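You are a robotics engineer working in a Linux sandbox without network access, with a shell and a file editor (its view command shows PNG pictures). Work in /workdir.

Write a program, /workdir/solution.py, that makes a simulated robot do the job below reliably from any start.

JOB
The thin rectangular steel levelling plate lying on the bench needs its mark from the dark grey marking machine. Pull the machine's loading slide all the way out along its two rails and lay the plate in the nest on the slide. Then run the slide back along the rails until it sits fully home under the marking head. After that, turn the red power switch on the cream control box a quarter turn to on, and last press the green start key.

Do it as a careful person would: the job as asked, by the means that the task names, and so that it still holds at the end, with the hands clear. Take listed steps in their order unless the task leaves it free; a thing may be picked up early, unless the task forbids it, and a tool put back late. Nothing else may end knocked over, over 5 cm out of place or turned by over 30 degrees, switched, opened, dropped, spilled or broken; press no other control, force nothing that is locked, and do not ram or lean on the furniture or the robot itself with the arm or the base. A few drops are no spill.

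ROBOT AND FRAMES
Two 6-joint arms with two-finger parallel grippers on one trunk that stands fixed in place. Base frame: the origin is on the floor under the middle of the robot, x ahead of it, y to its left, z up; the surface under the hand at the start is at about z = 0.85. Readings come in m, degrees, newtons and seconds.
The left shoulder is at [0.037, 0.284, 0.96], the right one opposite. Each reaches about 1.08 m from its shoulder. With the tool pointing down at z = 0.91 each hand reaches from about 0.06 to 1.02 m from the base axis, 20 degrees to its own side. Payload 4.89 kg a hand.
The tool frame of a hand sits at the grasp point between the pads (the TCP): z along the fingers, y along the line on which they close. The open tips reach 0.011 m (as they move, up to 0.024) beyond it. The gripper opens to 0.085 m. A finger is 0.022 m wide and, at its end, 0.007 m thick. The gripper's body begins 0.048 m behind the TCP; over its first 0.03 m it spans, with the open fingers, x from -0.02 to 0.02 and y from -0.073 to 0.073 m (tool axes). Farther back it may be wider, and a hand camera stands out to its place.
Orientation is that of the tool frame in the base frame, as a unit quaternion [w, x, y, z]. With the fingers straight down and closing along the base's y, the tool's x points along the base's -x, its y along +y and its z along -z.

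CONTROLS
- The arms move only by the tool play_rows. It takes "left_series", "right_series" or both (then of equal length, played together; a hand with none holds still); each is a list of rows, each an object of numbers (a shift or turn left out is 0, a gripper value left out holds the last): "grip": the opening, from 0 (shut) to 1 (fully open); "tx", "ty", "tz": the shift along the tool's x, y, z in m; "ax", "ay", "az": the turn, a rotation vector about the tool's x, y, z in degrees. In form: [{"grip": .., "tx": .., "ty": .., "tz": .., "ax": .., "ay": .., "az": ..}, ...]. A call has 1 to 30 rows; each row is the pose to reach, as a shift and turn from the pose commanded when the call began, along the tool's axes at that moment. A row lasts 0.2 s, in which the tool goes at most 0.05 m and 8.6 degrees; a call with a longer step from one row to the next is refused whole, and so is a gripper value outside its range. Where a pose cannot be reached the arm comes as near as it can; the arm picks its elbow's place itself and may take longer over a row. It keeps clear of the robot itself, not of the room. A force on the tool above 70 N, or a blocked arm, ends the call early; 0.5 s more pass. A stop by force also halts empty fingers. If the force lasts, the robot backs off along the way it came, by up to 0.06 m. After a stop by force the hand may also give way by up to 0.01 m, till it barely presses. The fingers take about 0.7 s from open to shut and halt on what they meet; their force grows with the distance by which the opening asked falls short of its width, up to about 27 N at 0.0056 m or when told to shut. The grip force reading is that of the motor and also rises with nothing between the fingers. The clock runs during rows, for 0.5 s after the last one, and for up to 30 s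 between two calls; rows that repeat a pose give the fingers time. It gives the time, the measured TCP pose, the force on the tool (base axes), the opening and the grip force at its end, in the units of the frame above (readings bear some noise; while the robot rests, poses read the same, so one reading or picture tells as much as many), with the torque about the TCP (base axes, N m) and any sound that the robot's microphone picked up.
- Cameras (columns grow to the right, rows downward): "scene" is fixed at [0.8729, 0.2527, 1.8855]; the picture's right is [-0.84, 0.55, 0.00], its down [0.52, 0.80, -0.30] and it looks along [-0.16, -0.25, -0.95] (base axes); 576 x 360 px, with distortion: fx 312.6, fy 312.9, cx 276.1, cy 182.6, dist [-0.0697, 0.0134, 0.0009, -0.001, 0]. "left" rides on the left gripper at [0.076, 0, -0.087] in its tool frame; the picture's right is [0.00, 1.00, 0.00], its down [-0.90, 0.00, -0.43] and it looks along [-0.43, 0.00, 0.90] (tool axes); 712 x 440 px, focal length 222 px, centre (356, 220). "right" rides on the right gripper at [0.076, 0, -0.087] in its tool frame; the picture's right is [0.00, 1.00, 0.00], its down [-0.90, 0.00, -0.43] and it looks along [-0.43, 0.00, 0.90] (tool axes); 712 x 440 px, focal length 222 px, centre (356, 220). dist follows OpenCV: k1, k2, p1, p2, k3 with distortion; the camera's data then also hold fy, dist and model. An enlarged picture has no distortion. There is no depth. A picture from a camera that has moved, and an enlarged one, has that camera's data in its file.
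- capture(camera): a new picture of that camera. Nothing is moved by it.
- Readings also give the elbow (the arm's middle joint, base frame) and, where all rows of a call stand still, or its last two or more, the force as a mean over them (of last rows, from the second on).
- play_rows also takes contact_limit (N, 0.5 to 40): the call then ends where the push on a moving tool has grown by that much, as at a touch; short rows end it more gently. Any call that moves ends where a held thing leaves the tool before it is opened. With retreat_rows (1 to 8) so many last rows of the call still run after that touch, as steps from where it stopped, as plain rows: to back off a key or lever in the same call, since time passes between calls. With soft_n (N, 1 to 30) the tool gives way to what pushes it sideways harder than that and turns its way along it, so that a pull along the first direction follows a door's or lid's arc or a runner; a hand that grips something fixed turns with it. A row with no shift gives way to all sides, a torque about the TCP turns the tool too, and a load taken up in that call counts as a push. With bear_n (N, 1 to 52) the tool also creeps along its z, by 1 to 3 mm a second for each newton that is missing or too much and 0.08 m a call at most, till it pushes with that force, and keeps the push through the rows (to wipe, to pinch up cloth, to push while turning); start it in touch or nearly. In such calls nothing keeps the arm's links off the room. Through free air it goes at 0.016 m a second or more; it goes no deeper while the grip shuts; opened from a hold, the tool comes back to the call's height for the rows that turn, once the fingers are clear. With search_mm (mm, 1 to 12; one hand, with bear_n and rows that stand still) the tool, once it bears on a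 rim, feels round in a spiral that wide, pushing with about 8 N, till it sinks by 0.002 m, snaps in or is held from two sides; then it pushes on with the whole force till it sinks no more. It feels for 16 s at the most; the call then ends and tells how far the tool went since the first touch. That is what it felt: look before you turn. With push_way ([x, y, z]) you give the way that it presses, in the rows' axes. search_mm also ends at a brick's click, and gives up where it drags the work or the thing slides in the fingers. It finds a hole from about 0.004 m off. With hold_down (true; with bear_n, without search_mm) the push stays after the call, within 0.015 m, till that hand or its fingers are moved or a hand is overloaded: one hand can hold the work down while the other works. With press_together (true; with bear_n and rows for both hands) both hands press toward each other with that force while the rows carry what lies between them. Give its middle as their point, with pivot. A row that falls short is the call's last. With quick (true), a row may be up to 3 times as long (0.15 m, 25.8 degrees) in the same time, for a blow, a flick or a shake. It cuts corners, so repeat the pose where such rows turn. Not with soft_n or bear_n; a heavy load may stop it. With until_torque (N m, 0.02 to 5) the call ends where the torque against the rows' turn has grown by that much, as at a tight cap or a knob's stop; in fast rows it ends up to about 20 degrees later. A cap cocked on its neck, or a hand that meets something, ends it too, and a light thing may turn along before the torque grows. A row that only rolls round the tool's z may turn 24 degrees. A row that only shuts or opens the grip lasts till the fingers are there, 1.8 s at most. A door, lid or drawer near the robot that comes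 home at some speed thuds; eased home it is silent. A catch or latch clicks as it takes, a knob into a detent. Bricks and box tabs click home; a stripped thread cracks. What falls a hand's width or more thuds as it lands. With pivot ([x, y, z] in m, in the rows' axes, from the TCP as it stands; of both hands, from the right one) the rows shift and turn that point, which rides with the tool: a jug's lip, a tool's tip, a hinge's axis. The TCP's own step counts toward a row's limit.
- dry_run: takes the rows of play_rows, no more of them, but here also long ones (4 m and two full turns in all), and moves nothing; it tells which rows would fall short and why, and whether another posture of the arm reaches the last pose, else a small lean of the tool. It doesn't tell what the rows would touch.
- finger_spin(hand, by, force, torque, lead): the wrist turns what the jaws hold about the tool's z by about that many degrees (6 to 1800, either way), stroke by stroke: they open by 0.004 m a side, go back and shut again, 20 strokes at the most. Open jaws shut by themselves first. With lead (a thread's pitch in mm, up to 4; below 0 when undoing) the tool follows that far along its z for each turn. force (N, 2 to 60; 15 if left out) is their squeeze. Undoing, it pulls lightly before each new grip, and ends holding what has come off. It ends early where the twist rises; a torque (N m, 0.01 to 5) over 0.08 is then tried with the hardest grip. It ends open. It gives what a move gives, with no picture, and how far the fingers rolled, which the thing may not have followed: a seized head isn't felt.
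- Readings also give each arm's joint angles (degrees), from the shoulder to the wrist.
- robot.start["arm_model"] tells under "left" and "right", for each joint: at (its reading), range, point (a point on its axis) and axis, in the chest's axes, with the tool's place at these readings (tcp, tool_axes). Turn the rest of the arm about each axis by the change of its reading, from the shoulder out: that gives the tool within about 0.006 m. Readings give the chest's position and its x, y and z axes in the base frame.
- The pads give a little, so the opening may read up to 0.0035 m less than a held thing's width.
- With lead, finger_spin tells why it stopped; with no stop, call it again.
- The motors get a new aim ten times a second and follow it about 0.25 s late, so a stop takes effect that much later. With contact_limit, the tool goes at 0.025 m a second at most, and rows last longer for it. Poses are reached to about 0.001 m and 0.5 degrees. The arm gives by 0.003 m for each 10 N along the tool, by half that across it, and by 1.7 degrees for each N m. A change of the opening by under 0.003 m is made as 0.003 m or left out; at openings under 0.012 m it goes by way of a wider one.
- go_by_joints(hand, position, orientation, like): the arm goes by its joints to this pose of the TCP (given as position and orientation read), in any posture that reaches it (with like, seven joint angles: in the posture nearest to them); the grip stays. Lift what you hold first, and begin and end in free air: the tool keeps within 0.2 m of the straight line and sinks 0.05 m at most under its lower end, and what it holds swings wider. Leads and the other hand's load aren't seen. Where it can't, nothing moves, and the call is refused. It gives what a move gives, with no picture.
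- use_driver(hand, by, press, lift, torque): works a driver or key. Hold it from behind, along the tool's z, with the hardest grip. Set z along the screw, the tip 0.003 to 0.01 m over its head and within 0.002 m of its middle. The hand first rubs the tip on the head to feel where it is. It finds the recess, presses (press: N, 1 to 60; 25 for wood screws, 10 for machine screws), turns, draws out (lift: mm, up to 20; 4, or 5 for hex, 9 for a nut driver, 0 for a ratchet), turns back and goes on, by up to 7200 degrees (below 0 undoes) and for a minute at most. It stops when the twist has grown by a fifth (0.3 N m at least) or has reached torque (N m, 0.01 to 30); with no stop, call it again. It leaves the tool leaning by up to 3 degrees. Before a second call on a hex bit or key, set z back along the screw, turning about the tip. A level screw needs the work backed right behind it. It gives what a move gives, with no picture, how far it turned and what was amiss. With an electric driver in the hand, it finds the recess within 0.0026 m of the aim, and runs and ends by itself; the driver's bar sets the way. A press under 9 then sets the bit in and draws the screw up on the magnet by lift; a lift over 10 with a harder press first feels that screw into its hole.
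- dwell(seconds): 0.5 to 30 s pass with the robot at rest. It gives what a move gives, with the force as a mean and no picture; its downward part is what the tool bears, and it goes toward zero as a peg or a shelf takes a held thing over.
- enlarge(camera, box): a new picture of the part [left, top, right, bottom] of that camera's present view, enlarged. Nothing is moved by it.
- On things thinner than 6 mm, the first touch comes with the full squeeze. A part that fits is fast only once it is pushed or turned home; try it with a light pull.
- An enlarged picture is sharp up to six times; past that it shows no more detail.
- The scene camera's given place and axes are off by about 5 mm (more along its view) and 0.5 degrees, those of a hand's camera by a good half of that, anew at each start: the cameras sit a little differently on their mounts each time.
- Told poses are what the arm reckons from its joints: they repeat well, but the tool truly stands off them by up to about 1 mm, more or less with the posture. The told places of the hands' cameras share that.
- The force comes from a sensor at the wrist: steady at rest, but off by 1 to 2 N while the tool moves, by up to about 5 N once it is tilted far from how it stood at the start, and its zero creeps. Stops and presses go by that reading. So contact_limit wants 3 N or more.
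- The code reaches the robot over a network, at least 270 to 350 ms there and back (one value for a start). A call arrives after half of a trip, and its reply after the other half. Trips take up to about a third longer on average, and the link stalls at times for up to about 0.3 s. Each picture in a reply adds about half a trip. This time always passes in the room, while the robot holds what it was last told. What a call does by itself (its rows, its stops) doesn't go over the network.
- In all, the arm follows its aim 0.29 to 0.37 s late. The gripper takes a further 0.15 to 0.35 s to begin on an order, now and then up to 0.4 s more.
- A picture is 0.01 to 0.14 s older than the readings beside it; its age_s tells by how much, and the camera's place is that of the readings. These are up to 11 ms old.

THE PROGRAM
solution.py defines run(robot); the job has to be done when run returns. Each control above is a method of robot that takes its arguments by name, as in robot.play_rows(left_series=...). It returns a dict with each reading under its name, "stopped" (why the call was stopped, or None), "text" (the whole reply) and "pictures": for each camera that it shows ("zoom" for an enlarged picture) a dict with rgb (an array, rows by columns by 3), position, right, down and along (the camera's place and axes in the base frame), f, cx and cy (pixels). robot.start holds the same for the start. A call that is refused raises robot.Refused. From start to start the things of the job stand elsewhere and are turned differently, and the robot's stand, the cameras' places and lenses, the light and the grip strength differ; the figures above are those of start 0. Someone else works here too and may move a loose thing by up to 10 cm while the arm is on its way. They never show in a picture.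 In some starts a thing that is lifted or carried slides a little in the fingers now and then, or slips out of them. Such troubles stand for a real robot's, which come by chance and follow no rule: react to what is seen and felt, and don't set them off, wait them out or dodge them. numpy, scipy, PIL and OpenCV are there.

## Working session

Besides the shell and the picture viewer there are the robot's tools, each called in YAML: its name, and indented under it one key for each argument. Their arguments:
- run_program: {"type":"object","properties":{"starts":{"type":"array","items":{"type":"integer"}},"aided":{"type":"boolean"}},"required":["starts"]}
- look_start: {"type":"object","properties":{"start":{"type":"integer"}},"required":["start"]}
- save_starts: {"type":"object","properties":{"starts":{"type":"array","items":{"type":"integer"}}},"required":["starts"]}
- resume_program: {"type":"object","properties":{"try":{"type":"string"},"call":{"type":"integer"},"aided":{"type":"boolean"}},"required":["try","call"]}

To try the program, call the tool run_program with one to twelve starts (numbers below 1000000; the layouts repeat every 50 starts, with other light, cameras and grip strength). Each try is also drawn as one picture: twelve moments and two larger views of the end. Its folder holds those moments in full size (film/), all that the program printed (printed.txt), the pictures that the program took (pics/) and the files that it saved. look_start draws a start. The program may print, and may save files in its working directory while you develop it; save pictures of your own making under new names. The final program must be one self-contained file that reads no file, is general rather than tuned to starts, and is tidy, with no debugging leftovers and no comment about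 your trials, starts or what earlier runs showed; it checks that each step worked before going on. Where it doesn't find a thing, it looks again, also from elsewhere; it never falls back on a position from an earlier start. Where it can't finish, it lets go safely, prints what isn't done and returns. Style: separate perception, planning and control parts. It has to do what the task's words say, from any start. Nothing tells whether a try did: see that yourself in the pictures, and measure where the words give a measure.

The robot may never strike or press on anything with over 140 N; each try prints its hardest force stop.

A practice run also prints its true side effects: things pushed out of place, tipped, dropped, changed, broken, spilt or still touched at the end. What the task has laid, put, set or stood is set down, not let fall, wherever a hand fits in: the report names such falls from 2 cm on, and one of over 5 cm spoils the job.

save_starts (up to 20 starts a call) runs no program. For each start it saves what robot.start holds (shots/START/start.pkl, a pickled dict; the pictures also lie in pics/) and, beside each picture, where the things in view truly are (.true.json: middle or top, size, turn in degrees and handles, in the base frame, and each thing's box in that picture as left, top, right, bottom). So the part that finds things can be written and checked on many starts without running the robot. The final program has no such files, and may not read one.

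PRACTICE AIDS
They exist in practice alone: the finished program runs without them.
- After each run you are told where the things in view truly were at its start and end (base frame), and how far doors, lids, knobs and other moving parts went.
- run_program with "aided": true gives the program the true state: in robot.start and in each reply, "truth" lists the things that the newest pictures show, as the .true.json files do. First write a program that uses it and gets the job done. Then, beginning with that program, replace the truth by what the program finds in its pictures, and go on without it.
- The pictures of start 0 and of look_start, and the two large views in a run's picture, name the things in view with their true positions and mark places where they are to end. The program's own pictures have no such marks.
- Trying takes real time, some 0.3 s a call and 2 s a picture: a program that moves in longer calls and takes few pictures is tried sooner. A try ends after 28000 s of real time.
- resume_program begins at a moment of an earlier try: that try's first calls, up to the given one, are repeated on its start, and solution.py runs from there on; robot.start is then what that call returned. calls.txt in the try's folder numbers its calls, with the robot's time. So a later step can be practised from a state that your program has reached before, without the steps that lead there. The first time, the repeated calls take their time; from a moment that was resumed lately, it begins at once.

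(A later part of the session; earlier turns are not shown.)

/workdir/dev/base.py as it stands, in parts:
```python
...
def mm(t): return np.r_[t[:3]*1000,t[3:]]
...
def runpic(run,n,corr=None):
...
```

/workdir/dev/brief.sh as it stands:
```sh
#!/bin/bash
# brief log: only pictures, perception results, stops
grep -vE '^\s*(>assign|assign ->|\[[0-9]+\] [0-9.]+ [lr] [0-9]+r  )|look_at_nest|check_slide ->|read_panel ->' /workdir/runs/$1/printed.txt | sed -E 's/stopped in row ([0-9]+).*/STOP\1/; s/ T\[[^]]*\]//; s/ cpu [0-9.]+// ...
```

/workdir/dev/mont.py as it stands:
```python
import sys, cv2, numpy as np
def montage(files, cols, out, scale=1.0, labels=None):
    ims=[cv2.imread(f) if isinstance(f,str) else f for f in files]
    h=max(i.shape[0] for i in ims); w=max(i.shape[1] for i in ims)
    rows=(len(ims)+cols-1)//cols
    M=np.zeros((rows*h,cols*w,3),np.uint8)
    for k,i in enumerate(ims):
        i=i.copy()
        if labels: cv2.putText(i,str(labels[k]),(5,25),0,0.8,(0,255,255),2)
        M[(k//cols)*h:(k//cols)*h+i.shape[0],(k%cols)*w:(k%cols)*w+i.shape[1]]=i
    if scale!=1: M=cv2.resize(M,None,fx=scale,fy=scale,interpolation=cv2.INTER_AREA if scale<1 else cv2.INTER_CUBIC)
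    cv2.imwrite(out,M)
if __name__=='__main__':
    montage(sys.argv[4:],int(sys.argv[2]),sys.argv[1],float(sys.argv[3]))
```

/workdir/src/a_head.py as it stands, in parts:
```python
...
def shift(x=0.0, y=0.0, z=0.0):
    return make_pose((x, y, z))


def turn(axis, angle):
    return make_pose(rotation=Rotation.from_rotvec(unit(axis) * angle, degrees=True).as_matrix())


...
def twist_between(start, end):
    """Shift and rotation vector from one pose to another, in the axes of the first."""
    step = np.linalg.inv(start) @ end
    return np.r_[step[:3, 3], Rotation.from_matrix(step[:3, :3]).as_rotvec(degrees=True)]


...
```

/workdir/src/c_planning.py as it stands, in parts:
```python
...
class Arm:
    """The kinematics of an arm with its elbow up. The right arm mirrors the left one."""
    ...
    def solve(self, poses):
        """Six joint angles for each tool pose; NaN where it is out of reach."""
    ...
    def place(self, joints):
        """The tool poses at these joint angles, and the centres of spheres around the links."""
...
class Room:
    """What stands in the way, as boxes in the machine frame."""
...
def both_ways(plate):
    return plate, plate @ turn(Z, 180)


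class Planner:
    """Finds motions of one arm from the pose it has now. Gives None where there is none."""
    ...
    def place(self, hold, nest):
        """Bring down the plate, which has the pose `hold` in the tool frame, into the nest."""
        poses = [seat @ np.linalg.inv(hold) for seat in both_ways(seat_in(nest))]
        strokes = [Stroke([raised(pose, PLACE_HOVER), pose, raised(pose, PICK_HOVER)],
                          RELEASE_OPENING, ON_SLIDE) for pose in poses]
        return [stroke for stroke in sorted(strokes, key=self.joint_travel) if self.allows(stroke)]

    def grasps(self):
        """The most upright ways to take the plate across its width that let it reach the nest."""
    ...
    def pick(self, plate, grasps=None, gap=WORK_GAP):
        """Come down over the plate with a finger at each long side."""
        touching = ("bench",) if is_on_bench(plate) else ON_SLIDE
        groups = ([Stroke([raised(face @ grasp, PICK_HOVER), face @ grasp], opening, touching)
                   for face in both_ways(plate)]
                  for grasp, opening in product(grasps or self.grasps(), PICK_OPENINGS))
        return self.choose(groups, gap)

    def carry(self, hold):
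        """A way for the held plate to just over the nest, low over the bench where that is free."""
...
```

View /tmp/a.png

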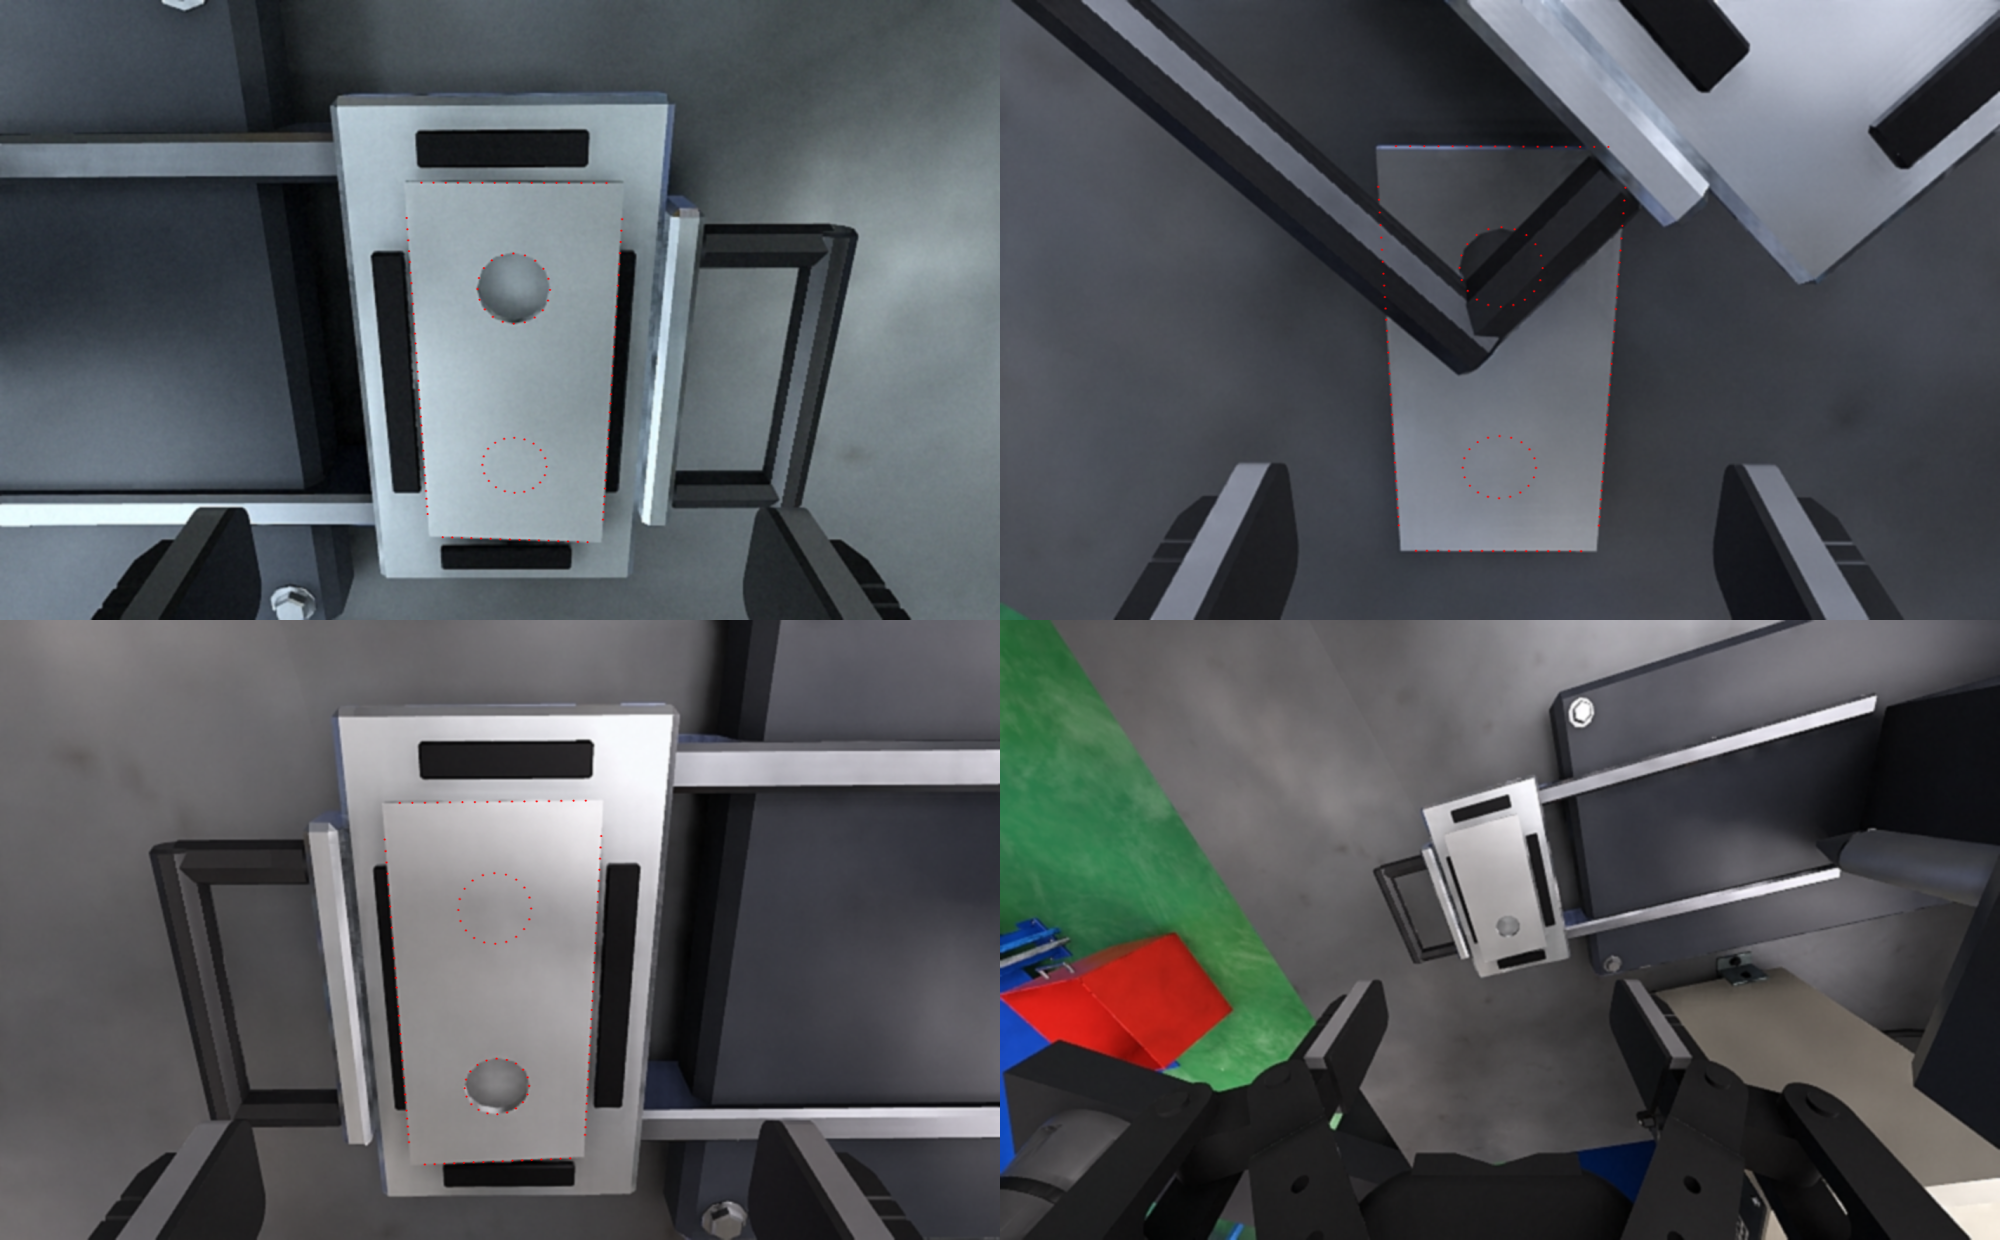

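```bash
cd /workdir/dev; cat > p8.py <<'E'
from base import *
L=[('011_start6',6),('011_start0',8),('011_start1',8),('011_start3',6),('011_start6',104),('011_start0',14)]
ims=[]
for r,n in L:
    v=runpic(r,n)
    im=np.ascontiguousarray(v.rgb[...,::-1]).astype(np.uint8)
    ims.append(cv2.resize(im,(712,440),interpolation=cv2.INTER_CUBIC))
cv2.imwrite('/tmp/a.png',np.vstack([np.hstack(ims[i:i+2]) for i in (0,2,4)]))
E
python3 p8.py; cd ..; grep -A8 '>carry_plate' runs/011_start3/printed.txt | cut -c1-140 | sed -E 's/ T\[.*//' ; grep -A8 '>carry_plate' runs/011_start6/printed.txt | cut -c1-140| sed -E 's/ T\[.*//'; grep -n -m12 -E 'enlarge|capture|locate_nest|nest supp' runs/011_start3/printed.txt | cut -c1-100;  grep -m5 'nest supp' runs/011_start6/printed.txt
```

```text
    >carry_plate t=86.0
      [44] 87.2 l 1r  [271.2  78.1  35.9][103.4   0.1   0.3] w0.0499 F[0.2, -0.3, 0.5]
      [45] 88.1 l 5r  [273.2  81.8  36. ][102.9   0.1   0.3] w0.0 F[0.1, -0.2, 0.2]
    carry_plate -> False
    [46] 89.8 l 3r  [273.3  81.7  85.7][102.9   0.1   0.3] w0.0 F[-0.2, -0.2, -0.1]
  transfer_plate -> False
  >find_plate t=89.8
    >assign t=89.8
    assign -> Stroke(op 0.085 [277.1  70.1 183. ][105.2   0.  180. ])
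--
    >carry_plate t=107.7
      [58] 108.9 l 1r  [270.4  78.   34.4][102.5  -0.1  -0.1] w0.0499 F[-0.4, -0.1, -0.9]
      [59] 111.2 l 5r  [309.  152.6  35.8][90.3 -0.2 -0.3] w0.006 F[0.4, -0.3, 0.1]
    carry_plate -> False
    [60] 112.7 l 3r  [309.4 152.8  85.8][90.3 -0.1 -0.1] w0.0 F[-0.7, -0.1, 0.4]
  transfer_plate -> False
  >find_plate t=112.7
    >assign t=112.7
    assign -> Stroke(op 0.085 [309.8 140.7 183. ][105.2   0.  180. ])
--
    >carry_plate t=131.0
      [72] 132.2 l 1r  [297.6 115.5  33.6][94.3 -0.1 -0.3] w0.0499 F[0.6, -0.1, -1.3]
      [73] 134.8 l 8r  [168.6 139.8  35.9][90.2  0.1  0. ] w0.0499 F[0.0, 0.3, -0.3]
      [74] 136.7 l 3r  [168.6 139.5  86.2][89.8  0.1  0.1] w0.0499 F[0.3, -0.2, -0.8]
      [75] 139.3 l 8r  [170.7  -0.3  85.4][90.1  0.   0. ] w0.0499 F[0.5, -0.1, -0.9]
    carry_plate -> True
    >lay_plate t=139.3
      [76] enlarge left TRUE plate [0.791, 0.015, 0.917] yaw -135.0 tilt 0 slide 0.17
      locate_nest -> [170.5  -0.3  50.5][ 0.1 -0.   0. ] W[791.4  15.3 900.5] h134.8 cpu 0.0
    >carry_plate t=80.2
      [43] 81.3 l 1r  [ 347.8 -325.1   34.8][10.   0.1 -0. ] w0.05 F[0.2, -0.1, -1.5]
      [44] 86.1 l 19r  [ 257.4 -232.6   35.2][-39.7  -0.1  -0.1] w0.05 F[0.6, 0.1, -1.0]
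      [45] 88.2 l 19r  [ 225.2 -197.6   36.5][-58.5   0.1   0.1] w0.0225 F[0.4, 0.0, -0.1]
    carry_plate -> False
    [46] 89.8 l 3r  [ 225.2 -197.9   86.8][-58.5   0.1   0.1] w0.0 F[0.3, -0.1, -0.7]
  transfer_plate -> False
  >find_plate t=89.8
    >assign t=89.8
--
    >carry_plate t=106.8
      [58] 107.9 l 1r  [ 241.5 -214.6   33.2][-49.1   0.    0.2] w0.05 F[0.0, -0.1, -1.3]
      [59] 112.0 l 16r  [ 168.5 -139.7   36.1][-89.9  -0.    0.1] w0.05 F[0.0, 0.3, -0.8]
      [60] 113.6 l 3r  [ 169.5 -139.7   86.4][-89.8  -0.    0.1] w0.05 F[0.5, 0.0, -1.2]
      [61] 116.1 l 8r  [172.1   0.3  84.8][-90.3  -0.2  -0.4] w0.05 F[0.2, 0.1, -1.0]
    carry_plate -> True
    >lay_plate t=116.1
      [62] enlarge left TRUE plate [0.789, 0.086, 0.916] yaw -135.0 tilt 0 slide 0.17
      locate_nest -> [169.7  -1.2  51.9][-0.2 -0.  -0. ] W[792.   86.4 901.9] h134.9 cpu 0.0
7:    [5] capture scene TRUE plate [0.671, 0.042, 0.851] yaw -122.0 tilt 0 slide 0.0
8:    [6] enlarge scene TRUE plate [0.671, 0.042, 0.851] yaw -122.0 tilt 0 slide 0.0
9:    locate_nest -> None cpu 0.1
10:      nest support [0.56, 0.41, 0.24, 0.21, 0.2]
11:    [7] enlarge scene TRUE plate [0.671, 0.042, 0.851] yaw -122.0 tilt 0 slide 0.0
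12:    locate_nest -> None cpu 0.1
13:      nest support [0.26, 0.22, 0.21, 0.19, 0.19]
14:    [8] enlarge scene TRUE plate [0.671, 0.042, 0.851] yaw -122.0 tilt 0 slide 0.0
15:    locate_nest -> None cpu 0.1
16:      nest support [0.26, 0.29, 0.18, 0.14, 0.11]
17:    [9] enlarge scene TRUE plate [0.671, 0.042, 0.851] yaw -122.0 tilt 0 slide 0.0
18:    locate_nest -> None cpu 0.1
      nest support [0.51, 0.27, 0.34, 0.2, 0.14]
      nest support [0.2, 0.24, 0.22, 0.21, 0.26]
      nest support [0.21, 0.24, 0.27, 0.19, 0.21]
      nest support [0.35, 0.25, 0.14, 0.14, 0.07]
      nest support [0.09, 0.19, 0.1, 0.11, 0.11]
```

View /tmp/a.png

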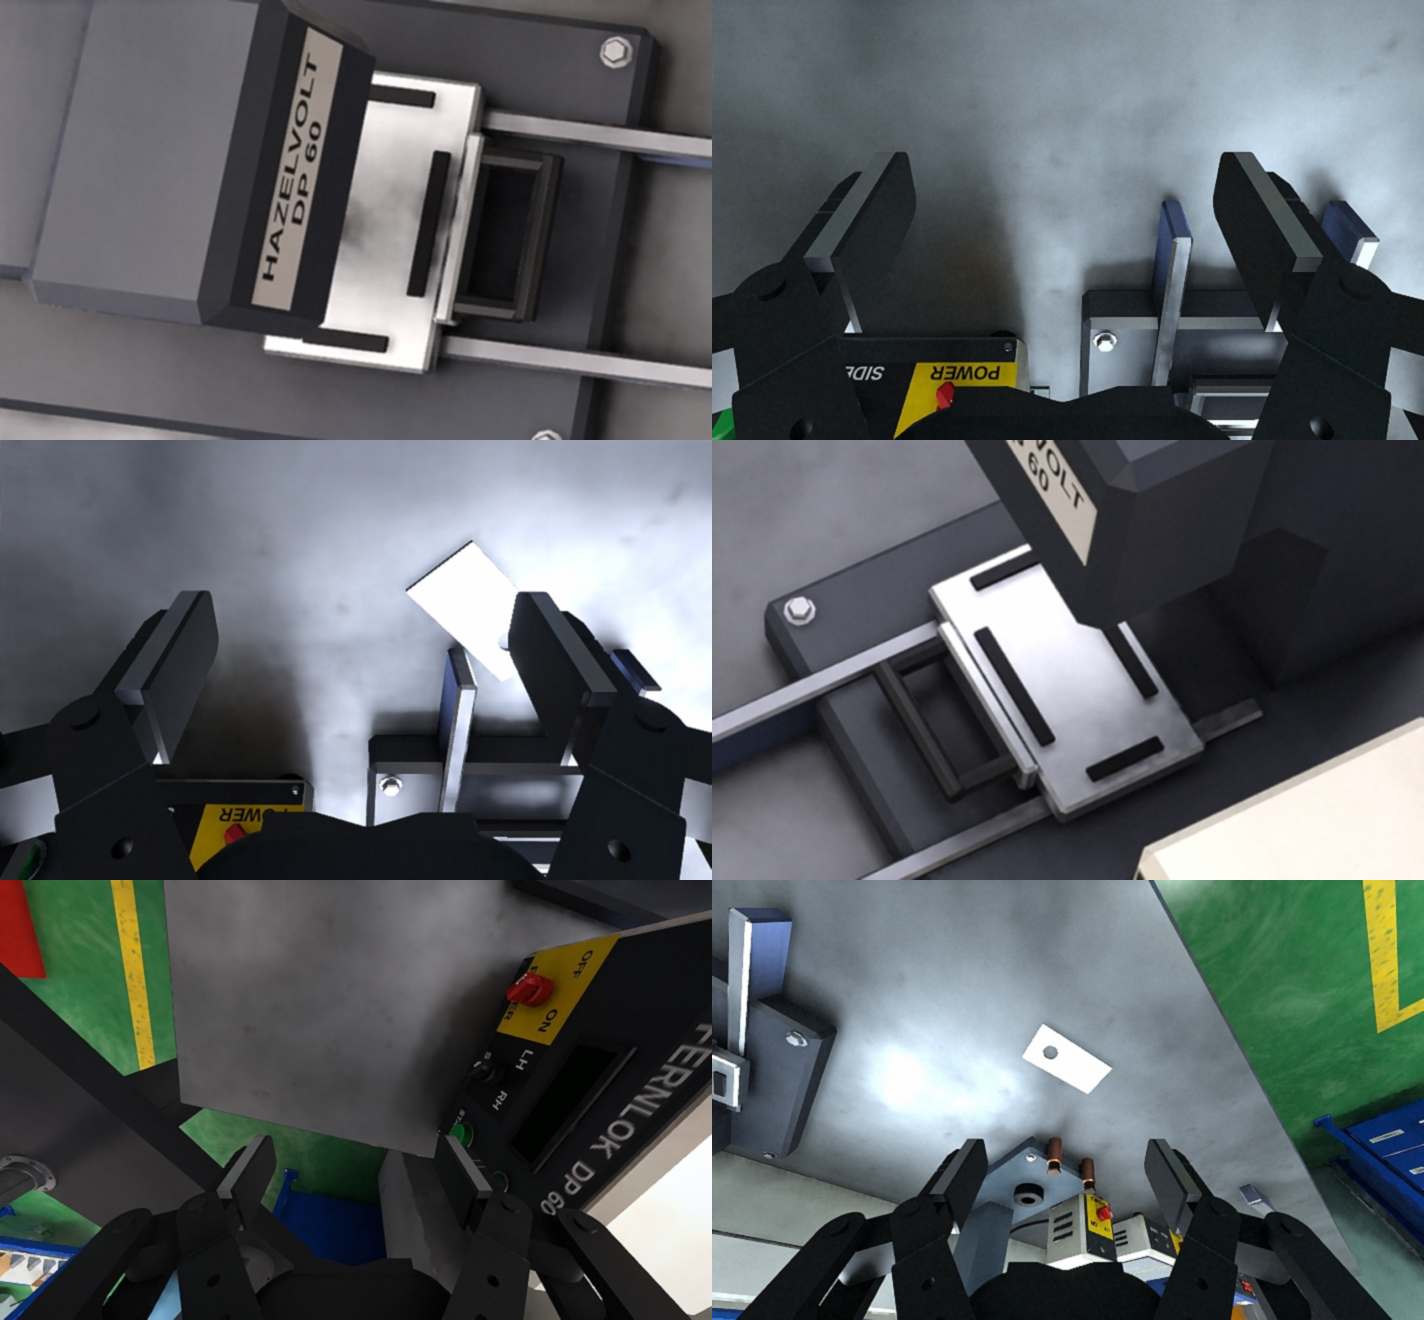

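```bash
cd /workdir; dev/brief.sh 011_start8 | grep -E 'locate_(nest|posts)' | cut -c1-200; cd dev; cat > p9.py <<'E'
from base import *
M=shift(1.0188,0.0201,0.85)@turn(Z,180); 
room=Room(M,0.17,[])
plate=M@shift(.3671,-.2869,.003)@turn(Z,-140)
arm=Arm('left'); pl=Planner(arm,room,M@shift(.3695,-.2854,.1835)@turn(Z,-120)@turn(X,180))
for g in pl.grasps(): print(mm(twist_between(turn(X,180),g)))
s=pl.pick(plate); g=s.poses[1]
for face in both_ways(plate):
    hold=np.linalg.inv(g)@face
    p2=Planner(arm,room,g); print(p2.joints,[arm.solve(k.poses) for k in p2.place(hold,room.nest)], p2.carry(hold) is not None)
E
python3 p9.py; cat p4.py
```

```text
locate_nest -> [1015.8   21.1  901.3][179.8   0.    0. ] W[1015.8   21.1  901.3] h179.8
locate_posts -> ([ 125. -492.], [ 125. -411.])
locate_nest -> [-3.   1.  50.8][ 0.2  0.  -0. ] W[1018.8   20.1  900.8] h180.0
locate_posts -> ([ 134. -408.])
locate_nest -> [167.7  -0.9  51.4][-0.1  0.  -0. ] W[851.1  21.  901.4] h179.9
locate_posts -> ()
[  6.37  -0.   -19.92   0.    12.     0.  ]
[ -6.37  -0.   -19.92   0.   -12.    -0.  ]
[ 18.37  -0.   -19.92   0.    12.     0.  ]
[  5.63  -0.   -19.92   0.   -12.    -0.  ]
[ -5.63  -0.   -19.92   0.    12.     0.  ]
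[-18.37  -0.   -19.92   0.   -12.    -0.  ]
[   0.75   22.91  108.14  140.2    97.8  -139.88] [array([[ 15.41,  58.28,  33.8 ,  95.31,  78.44, 105.74],
       [ 15.41,  58.42,  35.28,  96.93,  78.44, 105.74],
       [ 15.41,  58.41,  27.98,  89.63,  78.44, 105.74]])] False
[   0.75   22.91  108.14  140.2    97.8  -139.88] [array([[ 15.41,  58.28,  33.8 ,  95.31,  78.44, 105.74],
       [ 15.41,  58.42,  35.28,  96.93,  78.44, 105.74],
       [ 15.41,  58.41,  27.98,  89.63,  78.44, 105.74]])] False
from base import *
# kinematics check
for i in (0,5,17):
  s=start(i)
  for n in ('left','right'):
    a=Arm(n); P=rpose(s,n); q=a.solve([P]); print(q[0],s[n+'_joint angles'],mm(twist_between(P,a.place(q)[0][0])))
for i in avail():
    M=tframe(i); Mi=np.linalg.inv(M)
    posts={tuple(transform(Mi,t['centre'])[:2].round(3)) for c in ('scene','left','right') for t in json.load(open(f'/workdir/shots/{i}/pics/000_{c}.true.json'))['things'] if 'electrode' in t['name']}
    room=Room(M,0,[np.array(p) for p in posts]); out=room.with_slide_at(0.17); plate=tplate(i); t=time.process_time()
    line=f'{i} '
    for n in ('left','right'):
        a=Arm(n); rest=pointing(a.mirror*(0.42,0.38,1.22),180); p=Planner(a,room,rest); po=Planner(a,out,rest); panel=M@PANEL_IN_MACHINE
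        f=lambda s:'Y' if s else '-'
        pk=po.pick(plate)
        line+=f" | {n}: home {f(p.viewpoint(room.nest,(0,),(40,50),0.18))} pull {f(p.move_slide(0.17))} outv {f(po.viewpoint(out.nest,(90,-90),(0,15,30),0.08))} grasps {len(po.grasps())} pick {f(pk)}"
        if pk:
            hold=np.linalg.inv(pk.poses[1])@plate; w=Planner(a,out,pk.poses[1]).carry(hold); line+=f" carry {len(w) if w else None}"
        else:
            d=p.drag_clear(plate,Planner(Arm('left'),out,rest*1)); line+=f" drag {None if not d else (transform(Mi,place_of(d.poses[2]))-transform(Mi,place_of(d.poses[1])))[:2]}"
        line+=f" pv {f(p.viewpoint(panel@shift(0,0.07,0.005),(0,),(45,55),0.09))} sw {f(p.turn_switch(panel,-45))} key {f(p.press_key(panel,KEY_FACE))}"
    print(line,'%.1f'%(time.process_time()-t),flush=True)
```

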